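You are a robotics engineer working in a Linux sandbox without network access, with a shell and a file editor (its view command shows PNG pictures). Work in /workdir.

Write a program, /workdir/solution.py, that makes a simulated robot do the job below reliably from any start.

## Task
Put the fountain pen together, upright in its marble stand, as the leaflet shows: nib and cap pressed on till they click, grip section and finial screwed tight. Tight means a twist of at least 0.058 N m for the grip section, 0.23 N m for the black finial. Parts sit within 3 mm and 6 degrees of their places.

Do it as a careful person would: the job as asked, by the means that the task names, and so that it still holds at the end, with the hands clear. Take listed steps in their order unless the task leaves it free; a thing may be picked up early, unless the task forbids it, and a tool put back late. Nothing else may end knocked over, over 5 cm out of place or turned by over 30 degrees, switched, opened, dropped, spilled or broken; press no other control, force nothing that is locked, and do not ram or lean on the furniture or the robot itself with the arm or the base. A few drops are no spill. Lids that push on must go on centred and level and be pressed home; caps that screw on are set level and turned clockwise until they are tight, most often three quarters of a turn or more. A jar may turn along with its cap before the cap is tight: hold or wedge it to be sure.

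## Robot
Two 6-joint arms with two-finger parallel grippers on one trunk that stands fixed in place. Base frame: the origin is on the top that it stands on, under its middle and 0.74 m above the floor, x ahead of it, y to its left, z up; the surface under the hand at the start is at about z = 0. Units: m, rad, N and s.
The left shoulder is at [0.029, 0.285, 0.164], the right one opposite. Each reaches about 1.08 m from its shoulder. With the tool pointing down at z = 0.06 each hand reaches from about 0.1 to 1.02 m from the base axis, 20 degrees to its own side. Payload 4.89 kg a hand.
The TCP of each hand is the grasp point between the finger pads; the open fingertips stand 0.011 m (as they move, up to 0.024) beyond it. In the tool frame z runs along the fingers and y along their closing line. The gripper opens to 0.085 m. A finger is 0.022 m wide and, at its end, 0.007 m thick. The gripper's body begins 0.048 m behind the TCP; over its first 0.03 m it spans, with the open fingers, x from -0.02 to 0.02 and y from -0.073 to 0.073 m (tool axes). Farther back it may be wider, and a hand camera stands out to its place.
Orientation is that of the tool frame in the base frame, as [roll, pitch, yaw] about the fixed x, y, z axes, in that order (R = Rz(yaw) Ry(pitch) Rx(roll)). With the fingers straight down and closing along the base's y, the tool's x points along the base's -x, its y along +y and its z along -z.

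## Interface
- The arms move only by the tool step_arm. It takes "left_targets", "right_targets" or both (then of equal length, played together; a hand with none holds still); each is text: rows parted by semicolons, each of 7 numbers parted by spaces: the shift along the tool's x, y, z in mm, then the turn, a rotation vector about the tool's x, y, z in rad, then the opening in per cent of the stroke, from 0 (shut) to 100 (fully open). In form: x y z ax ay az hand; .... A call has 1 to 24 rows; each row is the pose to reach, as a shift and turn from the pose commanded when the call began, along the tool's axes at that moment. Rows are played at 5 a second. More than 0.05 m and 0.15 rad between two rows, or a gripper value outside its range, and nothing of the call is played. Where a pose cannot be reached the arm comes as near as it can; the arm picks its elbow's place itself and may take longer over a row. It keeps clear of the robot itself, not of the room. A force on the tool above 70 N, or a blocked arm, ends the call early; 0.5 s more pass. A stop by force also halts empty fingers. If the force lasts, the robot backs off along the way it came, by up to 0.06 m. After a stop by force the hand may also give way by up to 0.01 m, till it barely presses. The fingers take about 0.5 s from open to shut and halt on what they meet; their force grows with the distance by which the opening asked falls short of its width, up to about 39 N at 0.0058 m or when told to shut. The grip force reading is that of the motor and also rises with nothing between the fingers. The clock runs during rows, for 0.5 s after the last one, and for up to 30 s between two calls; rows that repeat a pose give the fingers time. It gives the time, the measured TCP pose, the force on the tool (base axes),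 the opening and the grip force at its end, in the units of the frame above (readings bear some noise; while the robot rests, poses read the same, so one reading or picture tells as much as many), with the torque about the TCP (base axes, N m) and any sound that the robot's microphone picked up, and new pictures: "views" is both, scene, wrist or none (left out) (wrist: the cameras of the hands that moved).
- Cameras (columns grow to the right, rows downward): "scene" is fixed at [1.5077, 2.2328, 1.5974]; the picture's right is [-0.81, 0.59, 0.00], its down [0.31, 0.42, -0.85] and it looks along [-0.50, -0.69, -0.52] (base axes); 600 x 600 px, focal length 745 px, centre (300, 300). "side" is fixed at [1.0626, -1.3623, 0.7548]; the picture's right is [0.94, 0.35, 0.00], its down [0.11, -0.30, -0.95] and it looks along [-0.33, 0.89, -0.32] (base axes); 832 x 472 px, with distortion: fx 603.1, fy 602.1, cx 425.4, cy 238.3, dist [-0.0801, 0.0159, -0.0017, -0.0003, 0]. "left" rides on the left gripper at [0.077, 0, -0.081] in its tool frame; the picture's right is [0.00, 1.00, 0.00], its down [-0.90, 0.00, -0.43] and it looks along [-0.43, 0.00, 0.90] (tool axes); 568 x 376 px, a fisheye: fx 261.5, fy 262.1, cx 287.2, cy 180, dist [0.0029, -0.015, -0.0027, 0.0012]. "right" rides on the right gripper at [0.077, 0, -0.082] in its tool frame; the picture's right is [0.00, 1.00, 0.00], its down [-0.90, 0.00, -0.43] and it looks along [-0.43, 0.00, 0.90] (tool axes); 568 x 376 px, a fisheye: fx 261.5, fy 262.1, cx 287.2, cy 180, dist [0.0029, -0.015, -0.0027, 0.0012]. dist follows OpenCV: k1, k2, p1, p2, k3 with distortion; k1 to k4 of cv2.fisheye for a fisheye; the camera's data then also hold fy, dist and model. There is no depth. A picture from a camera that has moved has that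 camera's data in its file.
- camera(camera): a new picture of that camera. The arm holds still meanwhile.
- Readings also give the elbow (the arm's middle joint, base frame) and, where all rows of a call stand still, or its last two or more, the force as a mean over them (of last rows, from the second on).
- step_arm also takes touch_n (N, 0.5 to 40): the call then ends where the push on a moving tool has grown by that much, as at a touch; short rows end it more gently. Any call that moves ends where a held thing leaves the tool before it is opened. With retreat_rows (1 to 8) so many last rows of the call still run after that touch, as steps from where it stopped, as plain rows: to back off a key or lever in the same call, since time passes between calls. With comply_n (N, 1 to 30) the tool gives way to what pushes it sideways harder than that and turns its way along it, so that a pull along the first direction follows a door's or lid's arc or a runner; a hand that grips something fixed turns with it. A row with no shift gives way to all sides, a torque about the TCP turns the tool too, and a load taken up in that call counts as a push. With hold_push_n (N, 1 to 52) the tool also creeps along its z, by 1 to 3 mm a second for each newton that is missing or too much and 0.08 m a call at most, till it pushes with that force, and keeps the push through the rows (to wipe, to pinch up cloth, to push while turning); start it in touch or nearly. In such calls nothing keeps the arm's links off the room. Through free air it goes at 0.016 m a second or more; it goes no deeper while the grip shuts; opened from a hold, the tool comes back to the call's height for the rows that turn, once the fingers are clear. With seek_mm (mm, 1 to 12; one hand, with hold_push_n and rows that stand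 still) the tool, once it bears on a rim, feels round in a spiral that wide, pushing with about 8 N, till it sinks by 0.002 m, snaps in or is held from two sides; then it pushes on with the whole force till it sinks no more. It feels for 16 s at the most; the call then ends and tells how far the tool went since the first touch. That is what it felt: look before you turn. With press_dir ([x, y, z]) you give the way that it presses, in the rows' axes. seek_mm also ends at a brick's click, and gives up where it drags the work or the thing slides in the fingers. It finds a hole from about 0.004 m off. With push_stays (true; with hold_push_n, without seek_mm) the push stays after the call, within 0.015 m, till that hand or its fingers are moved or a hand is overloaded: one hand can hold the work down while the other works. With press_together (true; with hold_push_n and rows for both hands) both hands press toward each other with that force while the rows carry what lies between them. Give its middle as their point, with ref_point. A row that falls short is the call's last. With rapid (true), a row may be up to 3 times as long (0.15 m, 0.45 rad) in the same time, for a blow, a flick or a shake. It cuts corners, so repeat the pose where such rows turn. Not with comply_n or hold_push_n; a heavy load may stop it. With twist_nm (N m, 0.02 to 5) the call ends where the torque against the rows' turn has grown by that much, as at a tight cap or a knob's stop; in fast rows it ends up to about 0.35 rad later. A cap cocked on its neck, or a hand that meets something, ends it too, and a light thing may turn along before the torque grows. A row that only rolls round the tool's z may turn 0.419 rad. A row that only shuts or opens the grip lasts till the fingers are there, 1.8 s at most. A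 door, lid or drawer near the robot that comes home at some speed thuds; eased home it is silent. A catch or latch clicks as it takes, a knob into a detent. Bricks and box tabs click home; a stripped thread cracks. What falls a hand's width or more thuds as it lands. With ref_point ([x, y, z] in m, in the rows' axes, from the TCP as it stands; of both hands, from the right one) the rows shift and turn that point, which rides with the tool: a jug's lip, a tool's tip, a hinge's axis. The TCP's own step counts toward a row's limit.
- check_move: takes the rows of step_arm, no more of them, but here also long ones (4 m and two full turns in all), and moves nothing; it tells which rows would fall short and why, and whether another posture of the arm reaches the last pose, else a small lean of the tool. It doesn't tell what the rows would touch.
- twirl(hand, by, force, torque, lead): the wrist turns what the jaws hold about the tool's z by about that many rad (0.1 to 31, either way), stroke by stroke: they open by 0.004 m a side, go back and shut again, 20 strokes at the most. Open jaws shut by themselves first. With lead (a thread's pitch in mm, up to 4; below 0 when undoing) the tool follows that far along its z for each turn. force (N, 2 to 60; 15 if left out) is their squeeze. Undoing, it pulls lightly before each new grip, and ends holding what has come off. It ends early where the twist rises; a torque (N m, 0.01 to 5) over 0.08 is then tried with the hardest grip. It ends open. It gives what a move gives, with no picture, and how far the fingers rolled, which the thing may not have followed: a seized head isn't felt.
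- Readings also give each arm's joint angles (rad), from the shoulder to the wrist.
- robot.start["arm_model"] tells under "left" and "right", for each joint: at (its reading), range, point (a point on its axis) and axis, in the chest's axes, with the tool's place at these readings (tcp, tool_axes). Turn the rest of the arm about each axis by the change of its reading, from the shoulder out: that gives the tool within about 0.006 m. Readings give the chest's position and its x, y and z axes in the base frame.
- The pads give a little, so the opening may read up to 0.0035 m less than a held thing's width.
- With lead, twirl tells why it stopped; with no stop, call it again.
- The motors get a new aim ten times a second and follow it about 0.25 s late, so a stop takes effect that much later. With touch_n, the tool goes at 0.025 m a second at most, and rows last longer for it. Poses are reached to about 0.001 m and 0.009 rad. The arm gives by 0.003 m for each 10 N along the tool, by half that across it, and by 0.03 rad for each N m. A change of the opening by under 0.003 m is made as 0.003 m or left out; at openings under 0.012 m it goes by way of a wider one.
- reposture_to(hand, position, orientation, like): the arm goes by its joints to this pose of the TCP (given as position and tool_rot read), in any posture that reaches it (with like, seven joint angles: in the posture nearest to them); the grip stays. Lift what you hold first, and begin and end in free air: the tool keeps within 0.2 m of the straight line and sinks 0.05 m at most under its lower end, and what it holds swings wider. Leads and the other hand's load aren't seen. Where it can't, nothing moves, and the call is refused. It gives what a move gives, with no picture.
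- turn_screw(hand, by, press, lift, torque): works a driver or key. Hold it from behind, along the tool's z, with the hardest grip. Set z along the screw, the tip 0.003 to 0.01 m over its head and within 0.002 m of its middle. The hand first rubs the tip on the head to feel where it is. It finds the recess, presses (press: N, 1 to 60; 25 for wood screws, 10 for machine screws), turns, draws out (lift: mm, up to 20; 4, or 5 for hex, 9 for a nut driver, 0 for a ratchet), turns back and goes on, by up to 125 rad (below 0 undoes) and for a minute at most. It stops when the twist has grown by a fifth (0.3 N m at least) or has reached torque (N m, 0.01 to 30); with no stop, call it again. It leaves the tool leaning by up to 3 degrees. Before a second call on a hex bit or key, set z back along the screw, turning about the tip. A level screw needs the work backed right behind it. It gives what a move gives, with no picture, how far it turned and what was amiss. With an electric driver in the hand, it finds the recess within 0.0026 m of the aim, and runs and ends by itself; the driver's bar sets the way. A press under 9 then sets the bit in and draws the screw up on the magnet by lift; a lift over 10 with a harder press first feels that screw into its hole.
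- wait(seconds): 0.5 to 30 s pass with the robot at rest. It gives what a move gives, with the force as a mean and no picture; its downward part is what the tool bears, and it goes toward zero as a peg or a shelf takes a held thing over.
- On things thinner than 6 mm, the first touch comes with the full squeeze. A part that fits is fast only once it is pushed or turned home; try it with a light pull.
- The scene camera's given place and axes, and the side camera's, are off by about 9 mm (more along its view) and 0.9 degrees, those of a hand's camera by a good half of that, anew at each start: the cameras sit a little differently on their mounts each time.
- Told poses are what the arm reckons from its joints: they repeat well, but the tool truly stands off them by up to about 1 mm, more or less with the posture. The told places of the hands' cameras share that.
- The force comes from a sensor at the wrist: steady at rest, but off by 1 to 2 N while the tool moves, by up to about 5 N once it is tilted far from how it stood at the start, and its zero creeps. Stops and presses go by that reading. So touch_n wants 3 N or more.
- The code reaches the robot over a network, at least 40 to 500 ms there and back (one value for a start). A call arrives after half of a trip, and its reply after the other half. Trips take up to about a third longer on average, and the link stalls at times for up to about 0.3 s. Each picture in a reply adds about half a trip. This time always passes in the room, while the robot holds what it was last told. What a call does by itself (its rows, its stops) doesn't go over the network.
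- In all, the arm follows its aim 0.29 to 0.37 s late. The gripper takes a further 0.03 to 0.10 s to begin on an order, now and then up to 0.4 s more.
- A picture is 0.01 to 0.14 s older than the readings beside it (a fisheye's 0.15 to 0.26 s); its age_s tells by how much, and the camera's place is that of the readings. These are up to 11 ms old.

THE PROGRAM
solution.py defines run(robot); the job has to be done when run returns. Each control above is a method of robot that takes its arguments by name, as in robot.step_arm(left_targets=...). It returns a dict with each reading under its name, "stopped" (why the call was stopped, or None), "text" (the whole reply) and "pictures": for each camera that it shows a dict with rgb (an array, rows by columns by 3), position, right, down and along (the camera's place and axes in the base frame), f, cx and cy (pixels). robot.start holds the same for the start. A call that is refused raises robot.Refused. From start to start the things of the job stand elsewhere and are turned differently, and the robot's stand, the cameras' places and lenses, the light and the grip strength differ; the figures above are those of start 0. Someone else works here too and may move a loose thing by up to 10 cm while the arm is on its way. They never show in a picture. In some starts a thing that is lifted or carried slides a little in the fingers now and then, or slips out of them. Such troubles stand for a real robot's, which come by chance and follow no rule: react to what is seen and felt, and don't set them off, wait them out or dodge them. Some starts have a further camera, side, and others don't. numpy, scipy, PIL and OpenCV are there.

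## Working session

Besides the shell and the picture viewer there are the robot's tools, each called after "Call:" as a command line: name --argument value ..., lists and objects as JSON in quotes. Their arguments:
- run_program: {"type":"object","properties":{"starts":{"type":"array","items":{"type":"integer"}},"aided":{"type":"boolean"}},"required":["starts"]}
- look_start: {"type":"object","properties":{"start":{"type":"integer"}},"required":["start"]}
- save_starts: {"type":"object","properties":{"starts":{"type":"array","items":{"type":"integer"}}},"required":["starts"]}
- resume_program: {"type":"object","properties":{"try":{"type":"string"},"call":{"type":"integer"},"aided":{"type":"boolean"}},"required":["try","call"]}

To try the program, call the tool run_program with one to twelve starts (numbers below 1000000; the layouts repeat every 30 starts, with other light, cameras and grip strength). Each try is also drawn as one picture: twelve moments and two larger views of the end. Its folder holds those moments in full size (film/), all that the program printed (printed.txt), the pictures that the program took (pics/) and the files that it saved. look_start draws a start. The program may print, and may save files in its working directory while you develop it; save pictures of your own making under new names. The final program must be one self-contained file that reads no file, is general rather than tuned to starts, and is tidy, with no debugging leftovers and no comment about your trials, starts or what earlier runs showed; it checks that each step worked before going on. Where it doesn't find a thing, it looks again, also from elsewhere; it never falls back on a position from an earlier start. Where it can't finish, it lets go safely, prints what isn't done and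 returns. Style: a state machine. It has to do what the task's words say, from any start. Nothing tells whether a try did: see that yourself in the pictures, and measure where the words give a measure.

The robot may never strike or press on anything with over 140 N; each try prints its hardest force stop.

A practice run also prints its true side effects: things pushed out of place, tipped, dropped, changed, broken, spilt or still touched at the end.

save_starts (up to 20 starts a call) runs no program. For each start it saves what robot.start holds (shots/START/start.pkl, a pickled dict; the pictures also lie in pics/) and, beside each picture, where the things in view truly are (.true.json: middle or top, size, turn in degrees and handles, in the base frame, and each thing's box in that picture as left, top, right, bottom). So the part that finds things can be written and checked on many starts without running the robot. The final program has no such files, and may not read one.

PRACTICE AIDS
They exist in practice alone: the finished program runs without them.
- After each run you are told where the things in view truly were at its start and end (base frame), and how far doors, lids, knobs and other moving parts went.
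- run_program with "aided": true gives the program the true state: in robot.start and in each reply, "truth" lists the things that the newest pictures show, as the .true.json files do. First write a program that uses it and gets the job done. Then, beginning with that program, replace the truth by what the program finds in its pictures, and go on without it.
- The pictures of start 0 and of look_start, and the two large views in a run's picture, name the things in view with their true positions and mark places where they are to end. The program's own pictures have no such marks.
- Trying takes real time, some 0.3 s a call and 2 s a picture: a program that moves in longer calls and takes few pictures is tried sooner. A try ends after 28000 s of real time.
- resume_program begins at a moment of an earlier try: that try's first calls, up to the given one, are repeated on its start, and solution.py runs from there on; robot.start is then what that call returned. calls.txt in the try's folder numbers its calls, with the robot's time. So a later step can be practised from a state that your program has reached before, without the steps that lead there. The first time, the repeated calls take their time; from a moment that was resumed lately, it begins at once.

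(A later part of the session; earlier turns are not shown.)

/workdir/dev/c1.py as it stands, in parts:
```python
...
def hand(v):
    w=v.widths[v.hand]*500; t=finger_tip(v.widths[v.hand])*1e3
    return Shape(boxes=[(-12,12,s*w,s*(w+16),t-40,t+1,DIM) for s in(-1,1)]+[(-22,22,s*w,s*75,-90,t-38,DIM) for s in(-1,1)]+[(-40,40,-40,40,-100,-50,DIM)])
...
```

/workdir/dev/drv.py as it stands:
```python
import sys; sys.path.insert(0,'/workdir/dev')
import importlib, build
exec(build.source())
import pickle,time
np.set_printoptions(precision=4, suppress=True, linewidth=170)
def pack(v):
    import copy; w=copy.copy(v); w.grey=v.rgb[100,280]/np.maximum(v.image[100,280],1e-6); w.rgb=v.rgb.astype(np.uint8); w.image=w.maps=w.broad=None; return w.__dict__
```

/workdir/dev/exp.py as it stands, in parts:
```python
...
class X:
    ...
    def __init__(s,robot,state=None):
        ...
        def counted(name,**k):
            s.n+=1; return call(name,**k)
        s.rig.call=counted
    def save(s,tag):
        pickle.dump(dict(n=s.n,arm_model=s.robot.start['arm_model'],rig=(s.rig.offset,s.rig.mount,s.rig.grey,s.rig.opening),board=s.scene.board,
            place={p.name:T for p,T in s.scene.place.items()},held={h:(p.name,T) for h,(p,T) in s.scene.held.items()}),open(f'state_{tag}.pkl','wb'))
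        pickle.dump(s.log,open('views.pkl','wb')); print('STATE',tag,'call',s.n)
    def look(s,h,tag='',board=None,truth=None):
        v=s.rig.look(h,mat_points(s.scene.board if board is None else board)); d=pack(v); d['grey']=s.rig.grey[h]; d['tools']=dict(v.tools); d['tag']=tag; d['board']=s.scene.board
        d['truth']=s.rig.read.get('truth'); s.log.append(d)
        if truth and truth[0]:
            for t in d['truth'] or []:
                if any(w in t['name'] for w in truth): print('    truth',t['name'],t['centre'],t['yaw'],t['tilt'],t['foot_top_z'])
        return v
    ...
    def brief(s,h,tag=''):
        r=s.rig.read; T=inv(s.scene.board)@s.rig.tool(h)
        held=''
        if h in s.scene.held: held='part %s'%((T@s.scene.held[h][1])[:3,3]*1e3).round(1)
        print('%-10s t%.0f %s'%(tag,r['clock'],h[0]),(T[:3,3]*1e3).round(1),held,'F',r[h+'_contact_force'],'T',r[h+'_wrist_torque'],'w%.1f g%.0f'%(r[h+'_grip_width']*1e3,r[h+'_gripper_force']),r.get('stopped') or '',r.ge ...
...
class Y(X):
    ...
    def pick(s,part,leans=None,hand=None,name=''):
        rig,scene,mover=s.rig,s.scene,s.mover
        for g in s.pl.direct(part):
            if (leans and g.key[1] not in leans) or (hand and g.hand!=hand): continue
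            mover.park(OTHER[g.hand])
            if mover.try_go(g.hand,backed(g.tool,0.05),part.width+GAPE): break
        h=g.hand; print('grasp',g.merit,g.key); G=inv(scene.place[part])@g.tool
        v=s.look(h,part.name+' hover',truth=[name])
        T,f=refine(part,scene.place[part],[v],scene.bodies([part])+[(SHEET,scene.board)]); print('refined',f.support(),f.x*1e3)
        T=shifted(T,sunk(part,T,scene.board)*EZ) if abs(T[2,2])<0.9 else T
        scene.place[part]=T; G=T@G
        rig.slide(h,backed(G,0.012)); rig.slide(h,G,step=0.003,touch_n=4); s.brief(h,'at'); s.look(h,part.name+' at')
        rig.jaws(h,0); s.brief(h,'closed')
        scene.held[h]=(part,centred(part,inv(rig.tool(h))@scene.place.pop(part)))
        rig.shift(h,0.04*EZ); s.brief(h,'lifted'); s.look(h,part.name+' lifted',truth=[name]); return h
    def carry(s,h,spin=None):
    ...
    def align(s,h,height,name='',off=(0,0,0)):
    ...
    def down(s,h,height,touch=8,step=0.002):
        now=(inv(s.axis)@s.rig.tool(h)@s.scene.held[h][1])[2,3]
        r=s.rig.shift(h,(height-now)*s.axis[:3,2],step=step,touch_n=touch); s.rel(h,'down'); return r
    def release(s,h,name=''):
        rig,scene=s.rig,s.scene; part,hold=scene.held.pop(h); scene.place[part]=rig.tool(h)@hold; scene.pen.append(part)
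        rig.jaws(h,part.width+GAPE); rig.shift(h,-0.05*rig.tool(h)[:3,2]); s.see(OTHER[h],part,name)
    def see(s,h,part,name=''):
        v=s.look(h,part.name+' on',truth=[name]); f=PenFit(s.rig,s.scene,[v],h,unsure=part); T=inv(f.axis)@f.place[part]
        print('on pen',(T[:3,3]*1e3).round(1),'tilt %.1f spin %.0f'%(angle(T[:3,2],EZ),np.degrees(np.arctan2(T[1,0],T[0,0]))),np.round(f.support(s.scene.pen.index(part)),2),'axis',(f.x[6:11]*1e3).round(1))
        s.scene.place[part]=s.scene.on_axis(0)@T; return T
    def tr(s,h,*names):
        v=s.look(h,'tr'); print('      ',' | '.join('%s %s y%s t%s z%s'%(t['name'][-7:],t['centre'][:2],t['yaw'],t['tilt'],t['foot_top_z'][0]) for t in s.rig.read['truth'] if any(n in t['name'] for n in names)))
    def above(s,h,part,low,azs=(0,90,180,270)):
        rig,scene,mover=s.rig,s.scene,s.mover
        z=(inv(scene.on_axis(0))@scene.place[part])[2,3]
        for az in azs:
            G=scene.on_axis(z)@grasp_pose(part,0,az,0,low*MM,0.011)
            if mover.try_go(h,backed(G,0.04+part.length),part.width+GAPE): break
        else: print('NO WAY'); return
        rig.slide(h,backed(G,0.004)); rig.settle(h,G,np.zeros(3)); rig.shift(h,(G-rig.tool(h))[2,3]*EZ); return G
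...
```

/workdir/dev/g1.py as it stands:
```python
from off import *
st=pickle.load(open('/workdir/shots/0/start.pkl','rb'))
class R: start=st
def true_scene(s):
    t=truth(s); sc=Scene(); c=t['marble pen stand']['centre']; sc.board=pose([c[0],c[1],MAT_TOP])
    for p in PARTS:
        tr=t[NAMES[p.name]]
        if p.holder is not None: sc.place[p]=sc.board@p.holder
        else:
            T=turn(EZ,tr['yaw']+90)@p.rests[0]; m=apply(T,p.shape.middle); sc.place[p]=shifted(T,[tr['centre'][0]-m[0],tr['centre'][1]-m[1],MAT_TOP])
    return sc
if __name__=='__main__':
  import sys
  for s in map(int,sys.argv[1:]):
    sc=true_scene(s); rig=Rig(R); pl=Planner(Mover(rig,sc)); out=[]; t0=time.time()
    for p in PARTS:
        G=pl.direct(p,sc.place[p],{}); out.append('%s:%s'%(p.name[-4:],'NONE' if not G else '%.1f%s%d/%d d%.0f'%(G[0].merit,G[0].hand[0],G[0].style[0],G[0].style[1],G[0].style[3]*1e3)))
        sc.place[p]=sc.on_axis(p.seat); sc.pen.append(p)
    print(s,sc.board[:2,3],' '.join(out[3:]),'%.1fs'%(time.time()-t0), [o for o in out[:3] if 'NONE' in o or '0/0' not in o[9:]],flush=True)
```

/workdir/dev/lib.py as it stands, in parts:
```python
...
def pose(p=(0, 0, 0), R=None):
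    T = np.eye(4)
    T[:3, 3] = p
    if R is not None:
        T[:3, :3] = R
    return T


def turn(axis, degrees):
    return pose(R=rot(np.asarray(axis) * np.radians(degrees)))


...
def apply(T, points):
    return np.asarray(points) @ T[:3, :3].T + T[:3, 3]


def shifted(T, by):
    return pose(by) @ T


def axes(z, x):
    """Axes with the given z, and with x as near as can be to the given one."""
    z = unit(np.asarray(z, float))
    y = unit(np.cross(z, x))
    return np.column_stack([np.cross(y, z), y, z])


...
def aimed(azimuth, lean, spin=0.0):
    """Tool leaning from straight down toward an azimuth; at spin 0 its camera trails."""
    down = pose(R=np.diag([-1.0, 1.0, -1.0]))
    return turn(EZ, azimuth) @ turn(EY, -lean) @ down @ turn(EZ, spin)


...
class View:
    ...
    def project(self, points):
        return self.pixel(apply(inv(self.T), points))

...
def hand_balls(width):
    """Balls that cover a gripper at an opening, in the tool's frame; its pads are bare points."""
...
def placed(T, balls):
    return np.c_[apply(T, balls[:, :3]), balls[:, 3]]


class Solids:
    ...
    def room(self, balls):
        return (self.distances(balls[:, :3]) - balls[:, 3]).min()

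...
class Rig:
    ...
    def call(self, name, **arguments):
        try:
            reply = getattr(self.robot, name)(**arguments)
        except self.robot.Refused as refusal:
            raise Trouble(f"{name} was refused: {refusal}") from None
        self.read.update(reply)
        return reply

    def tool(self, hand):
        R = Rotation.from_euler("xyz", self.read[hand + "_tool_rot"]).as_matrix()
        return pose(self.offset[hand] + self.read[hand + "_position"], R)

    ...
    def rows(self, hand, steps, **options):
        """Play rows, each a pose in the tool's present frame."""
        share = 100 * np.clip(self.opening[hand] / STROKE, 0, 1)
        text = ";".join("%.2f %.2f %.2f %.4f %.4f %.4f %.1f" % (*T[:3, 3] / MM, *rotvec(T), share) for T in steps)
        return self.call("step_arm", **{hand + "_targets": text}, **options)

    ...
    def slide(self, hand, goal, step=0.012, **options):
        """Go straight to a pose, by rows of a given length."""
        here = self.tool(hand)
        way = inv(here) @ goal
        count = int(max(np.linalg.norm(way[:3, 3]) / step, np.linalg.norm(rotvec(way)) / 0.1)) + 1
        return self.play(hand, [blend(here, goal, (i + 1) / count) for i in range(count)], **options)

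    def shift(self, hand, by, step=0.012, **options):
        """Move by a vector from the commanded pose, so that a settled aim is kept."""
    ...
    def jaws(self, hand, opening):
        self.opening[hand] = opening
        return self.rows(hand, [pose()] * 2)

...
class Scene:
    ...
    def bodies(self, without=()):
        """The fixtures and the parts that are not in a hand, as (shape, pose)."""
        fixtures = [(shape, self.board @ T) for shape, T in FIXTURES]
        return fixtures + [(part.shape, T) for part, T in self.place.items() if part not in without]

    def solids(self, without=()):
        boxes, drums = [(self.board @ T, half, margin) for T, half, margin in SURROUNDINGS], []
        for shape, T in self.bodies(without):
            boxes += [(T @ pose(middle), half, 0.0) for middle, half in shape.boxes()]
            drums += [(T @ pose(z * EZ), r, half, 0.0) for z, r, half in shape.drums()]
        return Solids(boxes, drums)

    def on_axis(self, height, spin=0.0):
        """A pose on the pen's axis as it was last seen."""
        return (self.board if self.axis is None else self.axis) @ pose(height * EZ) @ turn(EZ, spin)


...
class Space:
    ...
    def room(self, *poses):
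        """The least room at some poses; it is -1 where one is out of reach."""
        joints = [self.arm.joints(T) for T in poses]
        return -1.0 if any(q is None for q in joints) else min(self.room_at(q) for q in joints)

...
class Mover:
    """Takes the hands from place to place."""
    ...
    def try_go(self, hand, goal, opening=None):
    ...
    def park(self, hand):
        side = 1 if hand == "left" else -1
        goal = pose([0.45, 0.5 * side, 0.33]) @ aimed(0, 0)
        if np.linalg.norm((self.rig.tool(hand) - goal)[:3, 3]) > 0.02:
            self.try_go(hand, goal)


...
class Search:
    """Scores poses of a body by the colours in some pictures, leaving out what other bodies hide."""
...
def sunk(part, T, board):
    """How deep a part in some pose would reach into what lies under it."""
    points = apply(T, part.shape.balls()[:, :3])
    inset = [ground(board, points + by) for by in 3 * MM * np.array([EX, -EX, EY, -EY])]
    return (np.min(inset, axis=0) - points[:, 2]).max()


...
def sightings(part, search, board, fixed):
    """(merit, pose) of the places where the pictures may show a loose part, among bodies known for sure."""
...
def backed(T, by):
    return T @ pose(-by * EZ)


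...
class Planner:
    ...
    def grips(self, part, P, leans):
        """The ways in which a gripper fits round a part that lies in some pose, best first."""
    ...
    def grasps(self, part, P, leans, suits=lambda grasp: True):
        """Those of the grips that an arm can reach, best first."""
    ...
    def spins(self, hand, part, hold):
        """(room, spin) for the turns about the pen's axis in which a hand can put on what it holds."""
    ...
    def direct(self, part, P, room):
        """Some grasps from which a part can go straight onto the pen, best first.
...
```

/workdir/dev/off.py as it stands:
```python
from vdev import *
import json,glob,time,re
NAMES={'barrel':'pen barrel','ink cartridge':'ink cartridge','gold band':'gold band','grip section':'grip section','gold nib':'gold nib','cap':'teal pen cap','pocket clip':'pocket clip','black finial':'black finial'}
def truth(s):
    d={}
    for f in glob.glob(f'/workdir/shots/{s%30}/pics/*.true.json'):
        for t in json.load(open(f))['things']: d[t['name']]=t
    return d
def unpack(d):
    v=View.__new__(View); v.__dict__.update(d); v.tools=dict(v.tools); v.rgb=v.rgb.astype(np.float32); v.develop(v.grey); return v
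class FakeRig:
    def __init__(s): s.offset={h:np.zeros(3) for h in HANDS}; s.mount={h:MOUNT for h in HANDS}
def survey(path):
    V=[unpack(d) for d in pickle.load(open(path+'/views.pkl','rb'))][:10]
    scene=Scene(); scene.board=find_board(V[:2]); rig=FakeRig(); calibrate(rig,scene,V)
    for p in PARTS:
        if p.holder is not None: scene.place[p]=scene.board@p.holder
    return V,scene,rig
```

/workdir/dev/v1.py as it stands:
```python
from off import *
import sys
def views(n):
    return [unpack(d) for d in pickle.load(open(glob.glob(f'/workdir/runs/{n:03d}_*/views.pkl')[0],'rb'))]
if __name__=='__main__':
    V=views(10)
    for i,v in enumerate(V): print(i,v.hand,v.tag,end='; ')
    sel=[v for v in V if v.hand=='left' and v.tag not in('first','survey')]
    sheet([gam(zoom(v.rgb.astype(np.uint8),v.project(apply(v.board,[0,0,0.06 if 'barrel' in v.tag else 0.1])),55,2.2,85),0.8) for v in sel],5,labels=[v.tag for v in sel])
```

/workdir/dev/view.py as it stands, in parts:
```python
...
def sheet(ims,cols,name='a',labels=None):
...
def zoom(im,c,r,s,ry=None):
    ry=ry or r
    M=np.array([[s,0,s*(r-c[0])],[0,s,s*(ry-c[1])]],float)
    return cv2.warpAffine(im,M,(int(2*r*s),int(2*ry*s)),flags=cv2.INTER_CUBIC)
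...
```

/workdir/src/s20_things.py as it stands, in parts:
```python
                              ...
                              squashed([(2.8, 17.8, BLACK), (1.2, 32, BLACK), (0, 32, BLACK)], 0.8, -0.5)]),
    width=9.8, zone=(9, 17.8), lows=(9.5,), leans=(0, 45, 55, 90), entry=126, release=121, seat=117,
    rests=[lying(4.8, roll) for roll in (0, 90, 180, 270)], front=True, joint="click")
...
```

View /workdir/tmp/a.png

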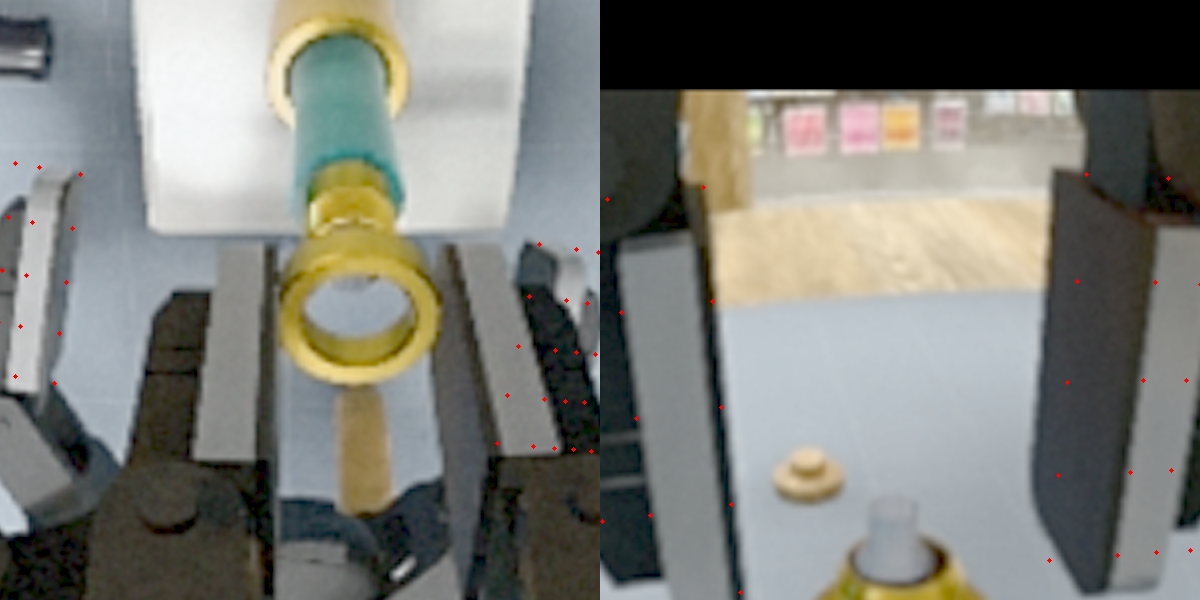

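```bash
cd /workdir && python - <<'E'
p='dev/exp.py'; s=open(p).read()
s=s.replace("for g in s.pl.direct(part):","for g in s.pl.direct(part,scene.place[part],{}):").replace("g.key[1] not in leans","g.style[0] not in leans").replace("g.merit,g.key)","g.merit,g.hand,g.style)")
s=s.replace("T=shifted(T,sunk(part,T,scene.board)*EZ) if abs(T[2,2])<0.9 else T","T=level(part,T,scene.board)")
s+='''
    def find(s,part,xy,h=None):
        rig,scene,mover=s.rig,s.scene,s.mover
        h=h or ('left' if xy[1]>-0.03 else 'right'); mover.park(OTHER[h]); V=[]; scene.place.pop(part,None)
        for az in (0,90,-90,180):
            if len(V)<2 and mover.try_go(h,pose([xy[0],xy[1],0.09])@aimed(az,0)@pose([-0.02,0,0]),STROKE): V.append(s.look(h,'find'))
        S=sightings(part,Search(V,[b for b in scene.bodies() if b[0] is not MARBLE]),scene.board,scene.bodies())
        S=[(m,T) for m,T in S if np.linalg.norm(apply(T,part.shape.middle)[:2]-xy)<0.015]
        print('find',part.name,[round(m,2) for m,_ in S],S[0][1][:3,2],S[0][1][:3,0]); scene.place[part]=level(part,S[0][1],scene.board)
def level(part,T,board):
    if abs(T[2,2])<0.3:
        m=part.zone.mean()*EZ; R=axes(T[:3,2]*[1,1,0],T[:3,0]); T=pose(apply(T,m)-R@m,R)
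    return shifted(T,sunk(part,T,board)*EZ)
'''
open(p,'w').write(s)
E
cat > solution.py <<'E'
exec(open('/workdir/dev/exp.py').read())
def run(robot):
    x=Y(robot,(16,'tight')); rig,scene,mover=x.rig,x.scene,x.mover; B=scene.board
    rig.jaws('right',GRIP.width+GAPE); rig.shift('right',0.06*EZ)
    rig.jaws('left',BARREL.width+2*GAPE); rig.slide('left',backed(rig.tool('left'),0.04))
    scene.place[GRIP]=scene.on_axis(GRIP.seat); x.see('left',GRIP,'grip'); scene.place[GRIP]=scene.on_axis(GRIP.seat)
    for p in (NIB,CAP,CLIP,FINIAL): scene.place.pop(p,None)
    x.find(NIB,np.array([0.428,0.156]))
    h=x.pick(NIB,leans=(45,55),name='nib'); x.carry(h)
    x.align(h,NIB.entry+0.008,'nib'); x.align(h,NIB.entry+0.003,'nib'); x.down(h,NIB.release,touch=4); x.tr(OTHER[h],'nib','grip')
    x.release(h,'nib'); x.save('nib_in')
    o=OTHER[h]
    G=x.above(h,NIB,10); x.brief(h,'above'); rig.jaws(h,0); x.brief(h,'shut'); x.tr(o,'nib','grip')
    for k in range(4):
        r=rig.shift(h,-0.002*EZ,step=0.001,touch_n=30); x.brief(h,'press'); x.tr(o,'nib','grip')
        if r.get('sound') or r['stopped']: break
    print(r['text'][:600])
    rig.jaws(h,NIB.width+GAPE); x.tr(o,'nib','grip'); rig.jaws(h,0)
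    rig.rows(h,[turn(EZ,5*j) for j in range(1,9)]); x.brief(h,'turn'); x.tr(o,'nib','grip')
    rig.jaws(h,NIB.width+GAPE); rig.shift(h,0.05*EZ); x.see(o,NIB,'nib'); x.save('nib_on')
E
grep -n "" runs/016_start0/calls.txt | sed -n 259,263p; cat runs/016_start0/printed.txt | tail -30 | cut -c1-200
```

```text
259:259 438.9 s step_arm
260:260 441.6 s step_arm
261:261 441.7 s camera
262:262 443.3 s step_arm
263:263 443.3 s camera
  +2: Tz 0.14 holder -0.3         barrel [0.505, -0.001] y90.0 t1 z0.035 | section [0.504, -0.001] y65.0 t1 z0.107
  +2: Tz 0.1 holder -0.24         barrel [0.505, -0.001] y90.0 t1 z0.035 | section [0.504, -0.001] y64.0 t1 z0.107
  +2: Tz 0.2 holder -0.34         barrel [0.505, -0.001] y90.0 t1 z0.035 | section [0.504, -0.001] y62.0 t1 z0.107
  +2: Tz 0.21 holder -0.34         barrel [0.505, -0.001] y90.0 t1 z0.035 | section [0.504, -0.001] y61.0 t1 z0.107
  +2: Tz 0.14 holder -0.31         barrel [0.505, -0.001] y90.0 t1 z0.035 | section [0.504, -0.001] y59.0 t1 z0.107
  +2: Tz 0.25 holder -0.4         barrel [0.505, -0.001] y90.0 t1 z0.035 | section [0.504, -0.001] y58.0 t1 z0.107
  +2: Tz 0.21 holder -0.41         barrel [0.505, -0.001] y90.0 t1 z0.035 | section [0.504, -0.001] y56.0 t1 z0.107
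  +2: Tz 0.15 holder -0.3         barrel [0.505, -0.001] y90.0 t1 z0.035 | section [0.504, -0.001] y55.0 t1 z0.107
clock: 464.6
left_position: [0.5124, 0.0092, 0.0856]
left_tool_rot: [-3.112, -1.367, -2.278]
left_contact_force: [1.0, -2.4, 1.9]
left_mean force: [0.5, -2.07, 2.39]
left_wrist_torque: [0.3, -0.15, -0.3]
left_grip_width: 0.0157
left_gripper_force: 39.4
left_joint angles: [0.15, 0.744, 0.0, 1.518, 1.082, 0.56, 0.328]
left_elbow: [0.343, 0.3699, 0.477]
right_position: [0.5051, -0.001, 0.1399]
right_tool_rot: [3.142, -0.003, -3.042]
right_contact_force: [0.1, 1.2, 0.6]
right_mean force: [0.26, 0.71, 0.68]
right_wrist_torque: [-0.36, -0.03, 0.15]
right_grip_width: 0.0149
right_gripper_force: 38.9
right_joint angles: [0.534, 0.358, 0.0, 1.689, 2.044, 1.569, 0.435]
right_elbow: [0.185, -0.338, 0.5621]
right joints allow a turn about the tool's z of: [2.618, -3.491]
chest position: [-0.0001, 0.0001, 0.164]
chest axes: [[1.0, 0.0, 0.0], [0.0, 1.0, 0.0], [0.0, 0.0, 1.0]]
```

Call:
resume_program --try "016_start0" --call 261 --aided true

```text
start 0: the program crashed; ended at 477 s after 16 calls; force stops 0; side effects: none; picture: runs/018_start0/film.png
truly, at the start (base frame, m): pen barrel middle [0.595, -0.12, 0.053], turned 90.0 degrees; ink cartridge middle [0.595, -0.2, 0.05], turned 90.0 degrees; gold band middle [0.495, -0.12, 0.024], turned 90.0 degrees; pocket clip middle [0.532, -0.096, 0.018], turned 49.0 degrees; grip section middle [0.581, 0.011, 0.016], turned 90.0 degrees; gold nib middle [0.428, 0.156, 0.014], turned 37.0 degrees; teal pen cap middle [0.525, 0.235, 0.019], turned 142.0 degrees; black finial middle [0.622, 0.122, 0.018], turned -46.0 degrees; marble pen stand middle [0.505, 0.0, 0.035], turned 90.0 degrees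; fountain pen board middle [0.515, 0.0, 0.03], turned 90.0 degrees; fountain pen leaflet middle [0.239, 0.0, 0.133], turned 90.0 degrees
truly, at the end (base frame, m): pen barrel middle [0.506, -0.001, 0.075], turned 91.0 degrees; pocket clip middle [0.532, -0.096, 0.018], turned 49.0 degrees; grip section middle [0.506, -0.001, 0.121], turned 77.0 degrees; gold nib middle [0.428, 0.156, 0.014], turned 37.0 degrees; teal pen cap middle [0.525, 0.235, 0.019], turned 142.0 degrees; black finial middle [0.622, 0.122, 0.018], turned -46.0 degrees; marble pen stand middle [0.506, -0.001, 0.035], turned 90.0 degrees; fountain pen board middle [0.515, 0.0, 0.03], turned 90.0 degrees; fountain pen leaflet middle [0.239, 0.0, 0.133], turned 90.0 degrees; stamp carousel board middle [0.5, 0.0, -0.239], turned 90.0 degrees
    truth grip section [0.506, -0.001, 0.121] 77.0 0 [0.107, 0.135]
on pen [ 0.  -0.  97.3] tilt 0.1 spin 0 [ 0.96 69.42] axis [ 0.  -0.  -0.  -2.1  1.3]
find gold nib [np.float64(0.71), np.float64(0.55), np.float64(0.36)] [-0.6022  0.7975  0.0366] [-0.7925 -0.6028  0.0925]
grasp 1.9703681566252222 right (90, 180, np.float64(0.0095), np.float64(0.0032))
    truth gold nib [0.428, 0.156, 0.014] 37.0 90 [0.008, 0.02]
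refined (np.float64(0.9126745468821357), np.float64(16.428141843878443)) [ -1.5588  -0.1852  -0.0633  -2.2882  -1.6111 -42.4303   0.726 ]
Traceback (most recent call last):
  File "solution.py", line 9, in run
    h=x.pick(NIB,leans=(45,55),name='nib'); x.carry(h)
  File "<string>", line 82, in pick
  File "<string>", line 759, in slide
  File "<string>", line 749, in play
  File "<string>", line 743, in rows
  File "<string>", line 18, in counted
  File "<string>", line 722, in call
<run_path>.Trouble: step_arm was refused: row 1 steps farther than a row can; nothing moved
```

```bash
cd /workdir && python - <<'E'
p='dev/exp.py'; s=open(p).read()
s=s.replace("""        for g in s.pl.direct(part,scene.place[part],{}):
""","""        if leans: part.leans=leans
        for g in s.pl.direct(part,scene.place[part],{}):
""").replace("""part.width+GAPE): break
        h=g.hand;""","""part.width+GAPE): break
        else: raise Exception('no grasp')
        h=g.hand;""")
open(p,'w').write(s)
E
cd dev; cat > g5.py <<'E'
from g1 import *
import collections
sc=true_scene(0); rig=Rig(R); pl=Planner(Mover(rig,sc)); part=NIB
for p in PARTS[:PARTS.index(part)]: sc.place[p]=sc.on_axis(p.seat); sc.pen.append(p)
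P=pose([0.428+0.6*0.0195,0.156-0.8*0.0195,0.009+0.0048],axes([-0.6022,0.7975,0],[-0.79,-0.6,0]))
print('  grips',collections.Counter(g.style for g in pl.grips(part,P,(45,55,65,90))))
for g in pl.grasps(part,P,(45,55,65,90)):
    hold=inv(g.tool)@P
    print('   ',g.hand,g.style,'%.2f'%(1e3*sc.solids(without=[part]).room(placed(sc.on_axis(part.release)@inv(hold),hand_balls(part.width)))),len(pl.spins(g.hand,part,hold)))
E
python g5.py | sed 's/np.float64//g'
```

```text
  grips Counter({(90, 0, (0.0095), (0.0032)): 1, (90, 180, (0.0095), (0.0032)): 1, (55, 0, (0.0095), (0.0038)): 1, (55, 180, (0.0095), (0.0038)): 1, (65, 0, (0.0095), (0.0032)): 1, (65, 180, (0.0095), (0.0032)): 1})
    left (90, 0, (0.0095), (0.0032)) -8.82 0
    right (90, 0, (0.0095), (0.0032)) -8.82 0
    left (90, 180, (0.0095), (0.0032)) 4.50 2
    right (90, 180, (0.0095), (0.0032)) 4.50 2
    left (55, 0, (0.0095), (0.0038)) 0.09 0
    right (55, 0, (0.0095), (0.0038)) 0.09 0
    left (55, 180, (0.0095), (0.0038)) 0.09 0
    right (55, 180, (0.0095), (0.0038)) 0.09 0
    left (65, 0, (0.0095), (0.0032)) -1.22 0
    right (65, 0, (0.0095), (0.0032)) -1.22 0
    left (65, 180, (0.0095), (0.0032)) -1.22 0
    right (65, 180, (0.0095), (0.0032)) -1.22 0
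```

```bash
cd /workdir && sed -i 's/entry=126, release=121, seat=117/entry=126, release=122, seat=117/' src/s20_things.py && sed -i 's/x.down(h,NIB.release,touch=4)/x.down(h,0.121,touch=4)/' solution.py
```

```text
(no output)
```

Call:
resume_program --try "016_start0" --call 261 --aided true

```text
start 0: the program ran to its end; ended at 533 s after 66 calls; force stops 0; side effects: none; picture: runs/019_start0/film.png
truly, at the start (base frame, m): pen barrel middle [0.595, -0.12, 0.053], turned 90.0 degrees; ink cartridge middle [0.595, -0.2, 0.05], turned 90.0 degrees; gold band middle [0.495, -0.12, 0.024], turned 90.0 degrees; pocket clip middle [0.532, -0.096, 0.018], turned 49.0 degrees; grip section middle [0.581, 0.011, 0.016], turned 90.0 degrees; gold nib middle [0.428, 0.156, 0.014], turned 37.0 degrees; teal pen cap middle [0.525, 0.235, 0.019], turned 142.0 degrees; black finial middle [0.622, 0.122, 0.018], turned -46.0 degrees; marble pen stand middle [0.505, 0.0, 0.035], turned 90.0 degrees; fountain pen board middle [0.515, 0.0, 0.03], turned 90.0 degrees; fountain pen leaflet middle [0.239, 0.0, 0.133], turned 90.0 degrees
truly, at the end (base frame, m): pen barrel middle [0.506, -0.001, 0.075], turned 88.0 degrees; gold band middle [0.506, -0.001, 0.104], turned 87.0 degrees; pocket clip middle [0.532, -0.096, 0.018], turned 49.0 degrees; grip section middle [0.506, -0.001, 0.121], turned 65.0 degrees; gold nib middle [0.506, -0.001, 0.146], turned 42.0 degrees; teal pen cap middle [0.525, 0.235, 0.019], turned 142.0 degrees; black finial middle [0.622, 0.122, 0.018], turned -46.0 degrees; marble pen stand middle [0.506, -0.001, 0.035], turned 90.0 degrees; fountain pen board middle [0.515, 0.0, 0.03], turned 90.0 degrees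; fountain pen leaflet middle [0.239, 0.0, 0.133], turned 90.0 degrees; stamp carousel board middle [0.5, 0.0, -0.239], turned 90.0 degrees
 [ 0.  -0.  -0.1  0.6  0.9  0. ] hold [ 0.6 -0.  -1.2  1.8 -4.  -3.6]
   rel [  0.27   1.79 133.9 ]
   settled 0 [0.13 0.2  0.5 ]
down       part rel [  0.08  -0.12 121.4 ] F [0.8, -1.8, 1.6] T [0.16, 0.01, -0.09]  
       section [0.506, -0.001] y77.0 t0 z0.107 | old nib [0.506, -0.001] y85.0 t1 z0.131
    truth gold nib [0.505, -0.001, 0.147] 82.0 0 [0.127, 0.166]
on pen [  0.6  -0.6 118.2] tilt 0.7 spin 3 [ 0.62 56.79] axis [ 0.  -0.1 -0.   5.7  4.6]
STATE nib_in call 300
above      t515 l [ -0.2   0.2 152.6]  F [0.3, -0.4, -0.2] T [0.05, 0.05, 0.01] w19.2 g0  
shut       t516 l [ -0.1   0.1 152.8]  F [0.3, -0.5, 0.4] T [0.07, 0.04, 0.02] w10.5 g39  
       section [0.505, -0.001] y77.0 t0 z0.107 | old nib [0.506, 0.0] y82.0 t1 z0.127
press      t518 l [  0.2  -0.  152.6]  F [0.2, -0.6, 4.4] T [0.1, 0.03, 0.01] w10.5 g39  
       section [0.506, -0.001] y77.0 t0 z0.107 | old nib [0.506, 0.0] y82.0 t1 z0.127
press      t520 l [ -0.1   0.1 151.7]  F [0.2, -0.3, 6.5] T [0.08, 0.04, 0.01] w10.5 g39  
       section [0.506, 0.0] y77.0 t0 z0.107 | old nib [0.506, 0.0] y82.0 t0 z0.126
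press      t521 l [  0.4  -0.1 151.7]  F [0.0, -0.3, 11.0] T [0.1, 0.11, 0.01] w10.5 g39  
       section [0.506, 0.0] y77.0 t0 z0.107 | old nib [0.506, 0.0] y82.0 t0 z0.126
press      t522 l [  1.1  -0.7 151.5]  F [-0.6, 0.3, 15.6] T [0.06, 0.12, 0.01] w10.5 g39  
       section [0.507, -0.001] y77.0 t1 z0.107 | old nib [0.507, -0.001] y82.0 t0 z0.126
clock: 522.4
left_position: [0.5065, -0.0008, 0.1615]
left_tool_rot: [3.14, 0.0, 3.139]
left_contact_force: [-0.6, 0.3, 15.6]
left_wrist_torque: [0.06, 0.12, 0.01]
left_grip_width: 0.0105
left_gripper_force: 38.9
left_joint angles: [0.536, 0.34, 0.0, 1.655, 1.993, 1.573, 0.534]
left_elbow: [0.178, 0.3421, 0.5649]
right_position: [0.4818, -0.0697, 0.112]
right_tool_rot: [-1.915, -0.508, 0.927]
right_contact_force: [2.0, -1.3, -1.3]
right_wrist_torque: [0.17, 0.22, 0.14]
right_grip_width: 0.0853
right_gripper_force: 0.1
right_joint angles: [0.082, 0.6, 0.0, 1.635, 1.126, 0.726, 1.393]
right_elbo
       section [0.506, -0.001] y77.0 t0 z0.107 | old nib [0.506, -0.001] y82.0 t0 z0.126
turn       t528 l [  1.1  -0.6 151.5]  F [-0.5, -0.2, 14.9] T [0.1, 0.1, 0.01] w10.5 g38  
       section [0.506, -0.001] y65.0 t0 z0.107 | old nib [0.506, -0.001] y42.0 t0 z0.126
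    truth gold nib [0.506, -0.001, 0.146] 42.0 0 [0.126, 0.165]
on pen [  0.7  -0.4 117. ] tilt 1.9 spin -13 [ 0.54 49.31] axis [ 0.1 -0.  -0.   9.6  8.8]
STATE nib_on call 327
```

```bash
cd /workdir/dev && cat > v5.py <<'E'
from v1 import *
V=views(19)
print([(i,v.hand[0],v.tag) for i,v in enumerate(V)])
ims=[]
for v in V:
    if 'over' in v.tag or v.tag in('gold nib on',):
        ims.append(gam(zoom(v.rgb.astype(np.uint8),v.project(apply(v.board,[0,0,0.14])),45,3,60),0.7))
sheet(ims,3)
E
python v5.py
```

```text
[(0, 'l', 'grip section on'), (1, 'l', 'find'), (2, 'l', 'find'), (3, 'l', 'gold nib hover'), (4, 'l', 'gold nib at'), (5, 'l', 'gold nib lifted'), (6, 'l', 'gold nib over'), (7, 'r', 'gold nib over'), (8, 'l', 'gold nib over'), (9, 'r', 'gold nib over'), (10, 'r', 'tr'), (11, 'r', 'gold nib on'), (12, 'r', 'tr'), (13, 'r', 'tr'), (14, 'r', 'tr'), (15, 'r', 'tr'), (16, 'r', 'tr'), (17, 'r', 'tr'), (18, 'r', 'tr'), (19, 'r', 'gold nib on')]
```

View /workdir/tmp/a.png

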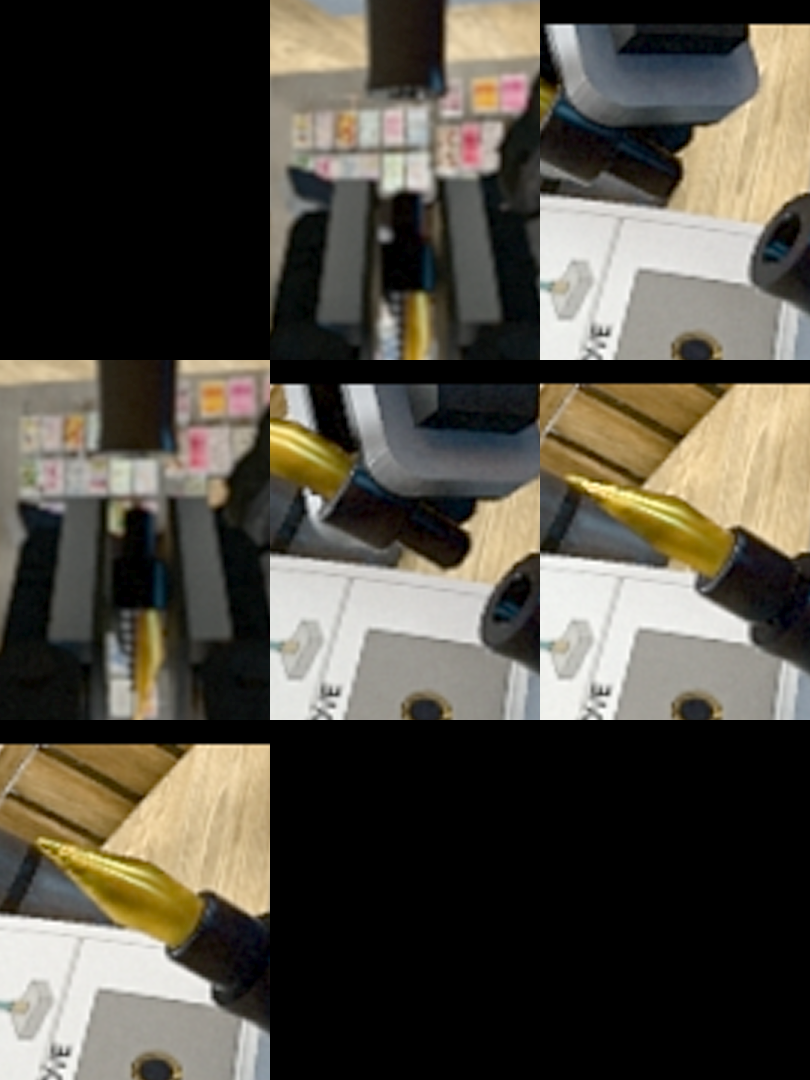

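```bash
cd /workdir && python - <<'E'
p='dev/exp.py'; s=open(p).read()
s=s.replace("s.n+=1; return call(name,**k)","""s.n+=1; r=call(name,**k)
            for line in r['text'].splitlines():
                if not any(w in line.split(':')[0] for w in ('clock','left','right','chest','truth')) and 'stopped' not in line and 'pics/' not in line: print('   >>',line[:200],[k for k in r if not any(w in k for w in ('clock','left','right','chest','truth','text','pictures','stopped'))])
            return r""")
open(p,'w').write(s)
E
cat > solution.py <<'E'
exec(open('/workdir/dev/exp.py').read())
def run(robot):
    x=Y(robot,(19,'nib_in')); rig,scene,mover=x.rig,x.scene,x.mover; B=scene.board
    h,o='left','right'
    G=x.above(h,NIB,10); x.brief(h,'above'); rig.jaws(h,0); x.brief(h,'shut')
    rig.rows(h,[turn(EZ,5*j) for j in range(1,9)]); x.brief(h,'turn'); x.tr(o,'nib','grip')
    for f in (4,10,20,30):
        r=rig.rows(h,[pose()]*8,hold_push_n=f); x.brief(h,'press %d'%f); x.tr(o,'nib','grip')
    rig.jaws(h,NIB.width+GAPE); rig.shift(h,0.001*EZ); rig.jaws(h,0); x.brief(h,'regrip')
    r=rig.rows(h,[turn(EZ,-5*j) for j in range(1,9)]); x.brief(h,'turn'); x.tr(o,'nib','grip')
    r=rig.shift(h,0.003*EZ,step=0.001,touch_n=3); x.brief(h,'pull'); x.tr(o,'nib','grip','barrel')
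    r=rig.rows(h,[pose()]*8,hold_push_n=20); x.brief(h,'press'); 
    rig.jaws(h,NIB.width+GAPE); rig.shift(h,0.05*EZ); x.see(o,NIB,'nib'); x.save('nib_on')
    x.find(CAP,np.array([0.525,0.235]))
    h=x.pick(CAP,name='cap'); x.carry(h); o=OTHER[h]
    x.align(h,0.162,'cap'); x.align(h,0.131,'cap'); x.down(h,CAP.release,touch=4); x.tr(o,'cap','grip','nib')
    x.release(h,'cap'); x.save('cap_in')
    G=x.above(h,CAP,45); x.brief(h,'above'); rig.jaws(h,0); x.brief(h,'shut')
    for f in (4,10,20,30):
        r=rig.rows(h,[pose()]*8,hold_push_n=f); x.brief(h,'press %d'%f); x.tr(o,'cap')
    rig.jaws(h,CAP.width+GAPE); rig.shift(h,0.05*EZ); x.see(o,CAP,'cap'); x.save('cap_on')
E
```

```text
(no output)
```

Call:
resume_program --try "019_start0" --call 300 --aided true

```text
start 0: the program ran to its end; ended at 627 s after 83 calls; force stops 0; side effects: none; picture: runs/020_start0/film.png
truly, at the start (base frame, m): pen barrel middle [0.595, -0.12, 0.053], turned 90.0 degrees; ink cartridge middle [0.595, -0.2, 0.05], turned 90.0 degrees; gold band middle [0.495, -0.12, 0.024], turned 90.0 degrees; pocket clip middle [0.532, -0.096, 0.018], turned 49.0 degrees; grip section middle [0.581, 0.011, 0.016], turned 90.0 degrees; gold nib middle [0.428, 0.156, 0.014], turned 37.0 degrees; teal pen cap middle [0.525, 0.235, 0.019], turned 142.0 degrees; black finial middle [0.622, 0.122, 0.018], turned -46.0 degrees; marble pen stand middle [0.505, 0.0, 0.035], turned 90.0 degrees; fountain pen board middle [0.515, 0.0, 0.03], turned 90.0 degrees; fountain pen leaflet middle [0.239, 0.0, 0.133], turned 90.0 degrees
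truly, at the end (base frame, m): pen barrel middle [0.506, -0.001, 0.075], turned 131.0 degrees; gold band middle [0.506, -0.001, 0.104], turned 131.0 degrees; pocket clip middle [0.532, -0.096, 0.018], turned 49.0 degrees; grip section middle [0.506, -0.001, 0.121], turned 118.0 degrees; gold nib middle [0.506, -0.001, 0.146], turned 83.0 degrees; teal pen cap middle [0.506, -0.001, 0.145], turned 158.0 degrees; black finial middle [0.622, 0.122, 0.018], turned -46.0 degrees; marble pen stand middle [0.506, -0.001, 0.035], turned 90.0 degrees; fountain pen board middle [0.515, 0.0, 0.03], turned 90.0 degrees; fountain pen leaflet middle [0.239, 0.0, 0.133], turned 90.0 degrees; stamp carousel board middle [0.5, 0.0, -0.239], turned 90.0 degrees
d     t573 l [  8.4 220.1  26.6]  F [0.9, -0.1, -0.2] T [0.15, 0.07, 0.05] w19.7 g39  
lifted     t574 l [  8.2 220.3  66.2] part [ 43.7 266.5  49.1] F [0.8, 0.5, -1.5] T [0.17, 0.03, 0.01] w19.7 g39  
   >> taken ['taken']
    truth teal pen cap [0.525, 0.235, 0.059] 142.0 90 [0.045, 0.072]
spin 310 0.03
observer 6.1s [-0.05   -0.0864  0.1644]
   >> taken ['taken']
    truth teal pen cap [0.506, 0.0, 0.221] 157.0 0 [0.183, 0.259]
   >> taken ['taken']
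fit 0.4s part [ 0.84 68.8 ] all [  0.78 605.06] board [ 0.5 -0.4 -0.3  0.2  0.1 -0.4] axis [ 0.  -0.  -0.1 -6.5 -1.3 -0. ] hold [-0.7  0.  -1.3 -0.7 -3.1  0.7]
   rel [ -0.02   0.17 173.85]
   settled 0 [-0.17 -0.01 -0.03]
   >> taken ['taken']
    truth teal pen cap [0.506, 0.0, 0.209] 157.0 0 [0.171, 0.247]
   >> taken ['taken']
fit 0.5s part [ 0.83 82.1 ] all [  0.78 634.46] board [ 0.3 -0.3 -0.5  0.2  0.2 -0.4] axis [ 0.1 -0.  -0.  -5.5  0.1 -0. ] hold [ 0.1  0.   0.2  1.1 -5.9 -1.1]
   rel [ -0.02  -0.24 161.91]
   settled 2 [-0.17  0.04  0.04]
down       part rel [ 0.04  0.04 99.07] F [0.9, -1.2, 3.5] T [-0.01, 0.11, 0.05]  
   >> taken ['taken']
       section [0.506, -0.001] y117.0 t0 z0.107 | old nib [0.506, -0.001] y82.0 t0 z0.126 | pen cap [0.506, -0.001] y157.0 t0 z0.108
   >> taken ['taken']
    truth teal pen cap [0.506, 0.0, 0.146] 157.0 0 [0.108, 0.184]
on pen [-0.1  0.3 97.6] tilt 2.3 spin -50 [  0.73 100.07] axis [-0.  -0.1 -0.   4.5 -4.2]
STATE cap_in call 363
above      t612 l [  0.2   0.3 167. ]  F [0.5, -0.3, -0.5] T [0.04, 0.09, 0.0] w28.4 g0  
shut       t613 l [  0.2   0.3 167.1]  F [0.4, -0.3, 0.0] T [0.01, 0.08, 0.01] w19.7 g39  
press 4    t615 l [  0.6  -0.2 166.8]  F [0.4, -0.2, 4.1] T [0.03, 0.11, 0.01] w19.7 g39  
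   >> taken ['taken']
       pen cap [0.506, 0.0] y157.0 t0 z0.108
press 10   t618 l [  0.6  -0.2 166.7]  F [0.2, -0.2, 10.1] T [0.03, 0.1, 0.01] w19.7 g38  
   >> taken ['taken']
       pen cap [0.506, 0.0] y157.0 t0 z0.108
   >> heard: snap ['heard']
press 20   t620 l [  1.   -0.5 165.6]  F [-0.9, 0.2, 18.6] T [0.07, 0.19, 0.01] w19.7 g39  
   >> taken ['taken']
       pen cap [0.507, -0.001] y157.0 t0 z0.107
press 30   t622 l [  1.9  -1.3 165.1]  F [-0.8, 0.0, 30.7] T [0.16, 0.17, 0.0] w19.2 g39  
   >> taken ['taken']
       pen cap [0.508, -0.001] y158.0 t1 z0.107
   >> taken ['taken']
    truth teal pen cap [0.506, -0.001, 0.145] 158.0 0 [0.107, 0.183]
on pen [-0.   0.  96.6] tilt 3.4 spin -50 [ 0.8  95.83] axis [-0.1 -0.1 -0.   6.8 -5.1]
STATE cap_on call 383
```

```bash
cd /workdir && grep -v taken runs/020_start0/printed.txt | head -42 | cut -c1-200; sed -i "s/'truth')) and 'stopped'/'truth','taken')) and 'stopped'/" dev/exp.py
```

```text
above      t516 l [  0.4   0.2 152.9]  F [0.1, -0.5, 0.2] T [0.07, 0.02, 0.0] w19.2 g0  
shut       t517 l [  0.3   0.2 153. ]  F [0.4, -0.4, 0.2] T [0.06, 0.05, 0.01] w10.5 g39  
turn       t519 l [  0.3   0.2 153. ]  F [0.4, -0.4, -0.1] T [0.06, 0.05, 0.0] w10.5 g39  
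       section [0.506, -0.001] y77.0 t0 z0.107 | old nib [0.505, 0.0] y42.0 t1 z0.127
press 4    t522 l [  0.5   0.1 152.7]  F [0.4, -0.3, 4.3] T [0.05, 0.08, 0.01] w10.5 g39  
       section [0.506, -0.001] y77.0 t0 z0.107 | old nib [0.506, 0.0] y42.0 t1 z0.127
   >> heard: snap ['heard']
press 10   t524 l [  0.6   0.6 151.4]  F [0.1, -0.1, 10.6] T [0.06, 0.03, 0.01] w10.5 g39  
       section [0.506, 0.0] y77.0 t0 z0.107 | old nib [0.506, 0.0] y42.0 t1 z0.126
press 20   t527 l [  0.8  -0.2 151.3]  F [-0.6, -0.2, 21.2] T [0.05, 0.06, -0.01] w10.5 g39  
       section [0.506, -0.001] y77.0 t0 z0.107 | old nib [0.506, -0.001] y42.0 t0 z0.126
press 30   t529 l [  1.7  -0.7 149. ]  F [-0.9, -0.1, 29.7] T [0.05, 0.1, 0.01] w10.5 g39  
       section [0.507, -0.001] y76.0 t0 z0.107 | old nib [0.507, -0.001] y41.0 t0 z0.126
regrip     t534 l [ -0.3   0.5 135.6]  F [0.4, 0.0, 0.3] T [0.0, 0.04, 0.01] w14.9 g38  
turn       t536 l [ -0.5   0.2 135.6]  F [0.3, -0.6, 0.2] T [0.01, 0.06, 0.01] w14.9 g39  
       section [0.506, 0.0] y117.0 t0 z0.107 | old nib [0.506, 0.0] y82.0 t0 z0.126
pull       t538 l [ -0.3   0.1 138.2]  F [0.3, -0.3, -0.4] T [0.03, 0.05, 0.0] w14.9 g39  
        barrel [0.506, 0.0] y131.0 t0 z0.038 | section [0.506, 0.0] y117.0 t0 z0.11 | old nib [0.506, 0.0] y82.0 t0 z0.129
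press      t540 l [  0.2  -0.2 135.2]  F [-1.3, -0.5, 19.9] T [0.05, 0.08, 0.0] w14.9 g39  
    truth gold nib [0.506, 0.0, 0.146] 82.0 0 [0.126, 0.165]
on pen [  0.6  -0.5 116.9] tilt 1.3 spin 6 [ 0.7  48.72] axis [ 0.1  0.  -0.   6.8  7.2]
STATE nib_on call 332
find cap [np.float64(0.67), np.float64(0.54), np.float64(0.37), np.float64(0.33), np.float64(0.28), np.float64(0.2)] [-0.6088 -0.7932  0.0097] [-0.006  -0.0076 -1.    ]
grasp 2.65 left (45, 0, np.float64(0.04), np.float64(0.008))
    truth teal pen cap [0.525, 0.235, 0.019] 142.0 90 [0.006, 0.032]
refined (np.float64(0.7003616474194421), np.float64(82.64267439549417)) [ -0.3261  -0.3164  -0.5777 -54.0131  41.4748   1.1956   0.    ]
at         t571 l [  8.4 220.1  26.5]  F [0.7, 0.0, -0.7] T [0.16, 0.04, 0.03] w28.4 g0  
closed     t573 l [  8.4 220.1  26.6]  F [0.9, -0.1, -0.2] T [0.15, 0.07, 0.05] w19.7 g39  
lifted     t574 l [  8.2 220.3  66.2] part [ 43.7 266.5  49.1] F [0.8, 0.5, -1.5] T [0.17, 0.03, 0.01] w19.7 g39  
    truth teal pen cap [0.525, 0.235, 0.059] 142.0 90 [0.045, 0.072]
spin 310 0.03
observer 6.1s [-0.05   -0.0864  0.1644]
    truth teal pen cap [0.506, 0.0, 0.221] 157.0 0 [0.183, 0.259]
fit 0.4s part [ 0.84 68.8 ] all [  0.78 605.06] board [ 0.5 -0.4 -0.3  0.2  0.1 -0.4] axis [ 0.  -0.  -0.1 -6.5 -1.3 -0. ] hold [-0.7  0.  -1.3 -0.7 -3.1  0.7]
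   rel [ -0.02   0.17 173.85]
   settled 0 [-0.17 -0.01 -0.03]
    truth teal pen cap [0.506, 0.0, 0.209] 157.0 0 [0.171, 0.247]
fit 0.5s part [ 0.83 82.1 ] all [  0.78 634.46] board [ 0.3 -0.3 -0.5  0.2  0.2 -0.4] axis [ 0.1 -0.  -0.  -5.5  0.1 -0. ] hold [ 0.1  0.   0.2  1.1 -5.9 -1.1]
   rel [ -0.02  -0.24 161.91]
   settled 2 [-0.17  0.04  0.04]
down       part rel [ 0.04  0.04 99.07] F [0.9, -1.2, 3.5] T [-0.01, 0.11, 0.05]  
       section [0.506, -0.001] y117.0 t0 z0.107 | old nib [0.506, -0.001] y82.0 t0 z0.126 | pen cap [0.506, -0.001] y157.0 t0 z0.108
```

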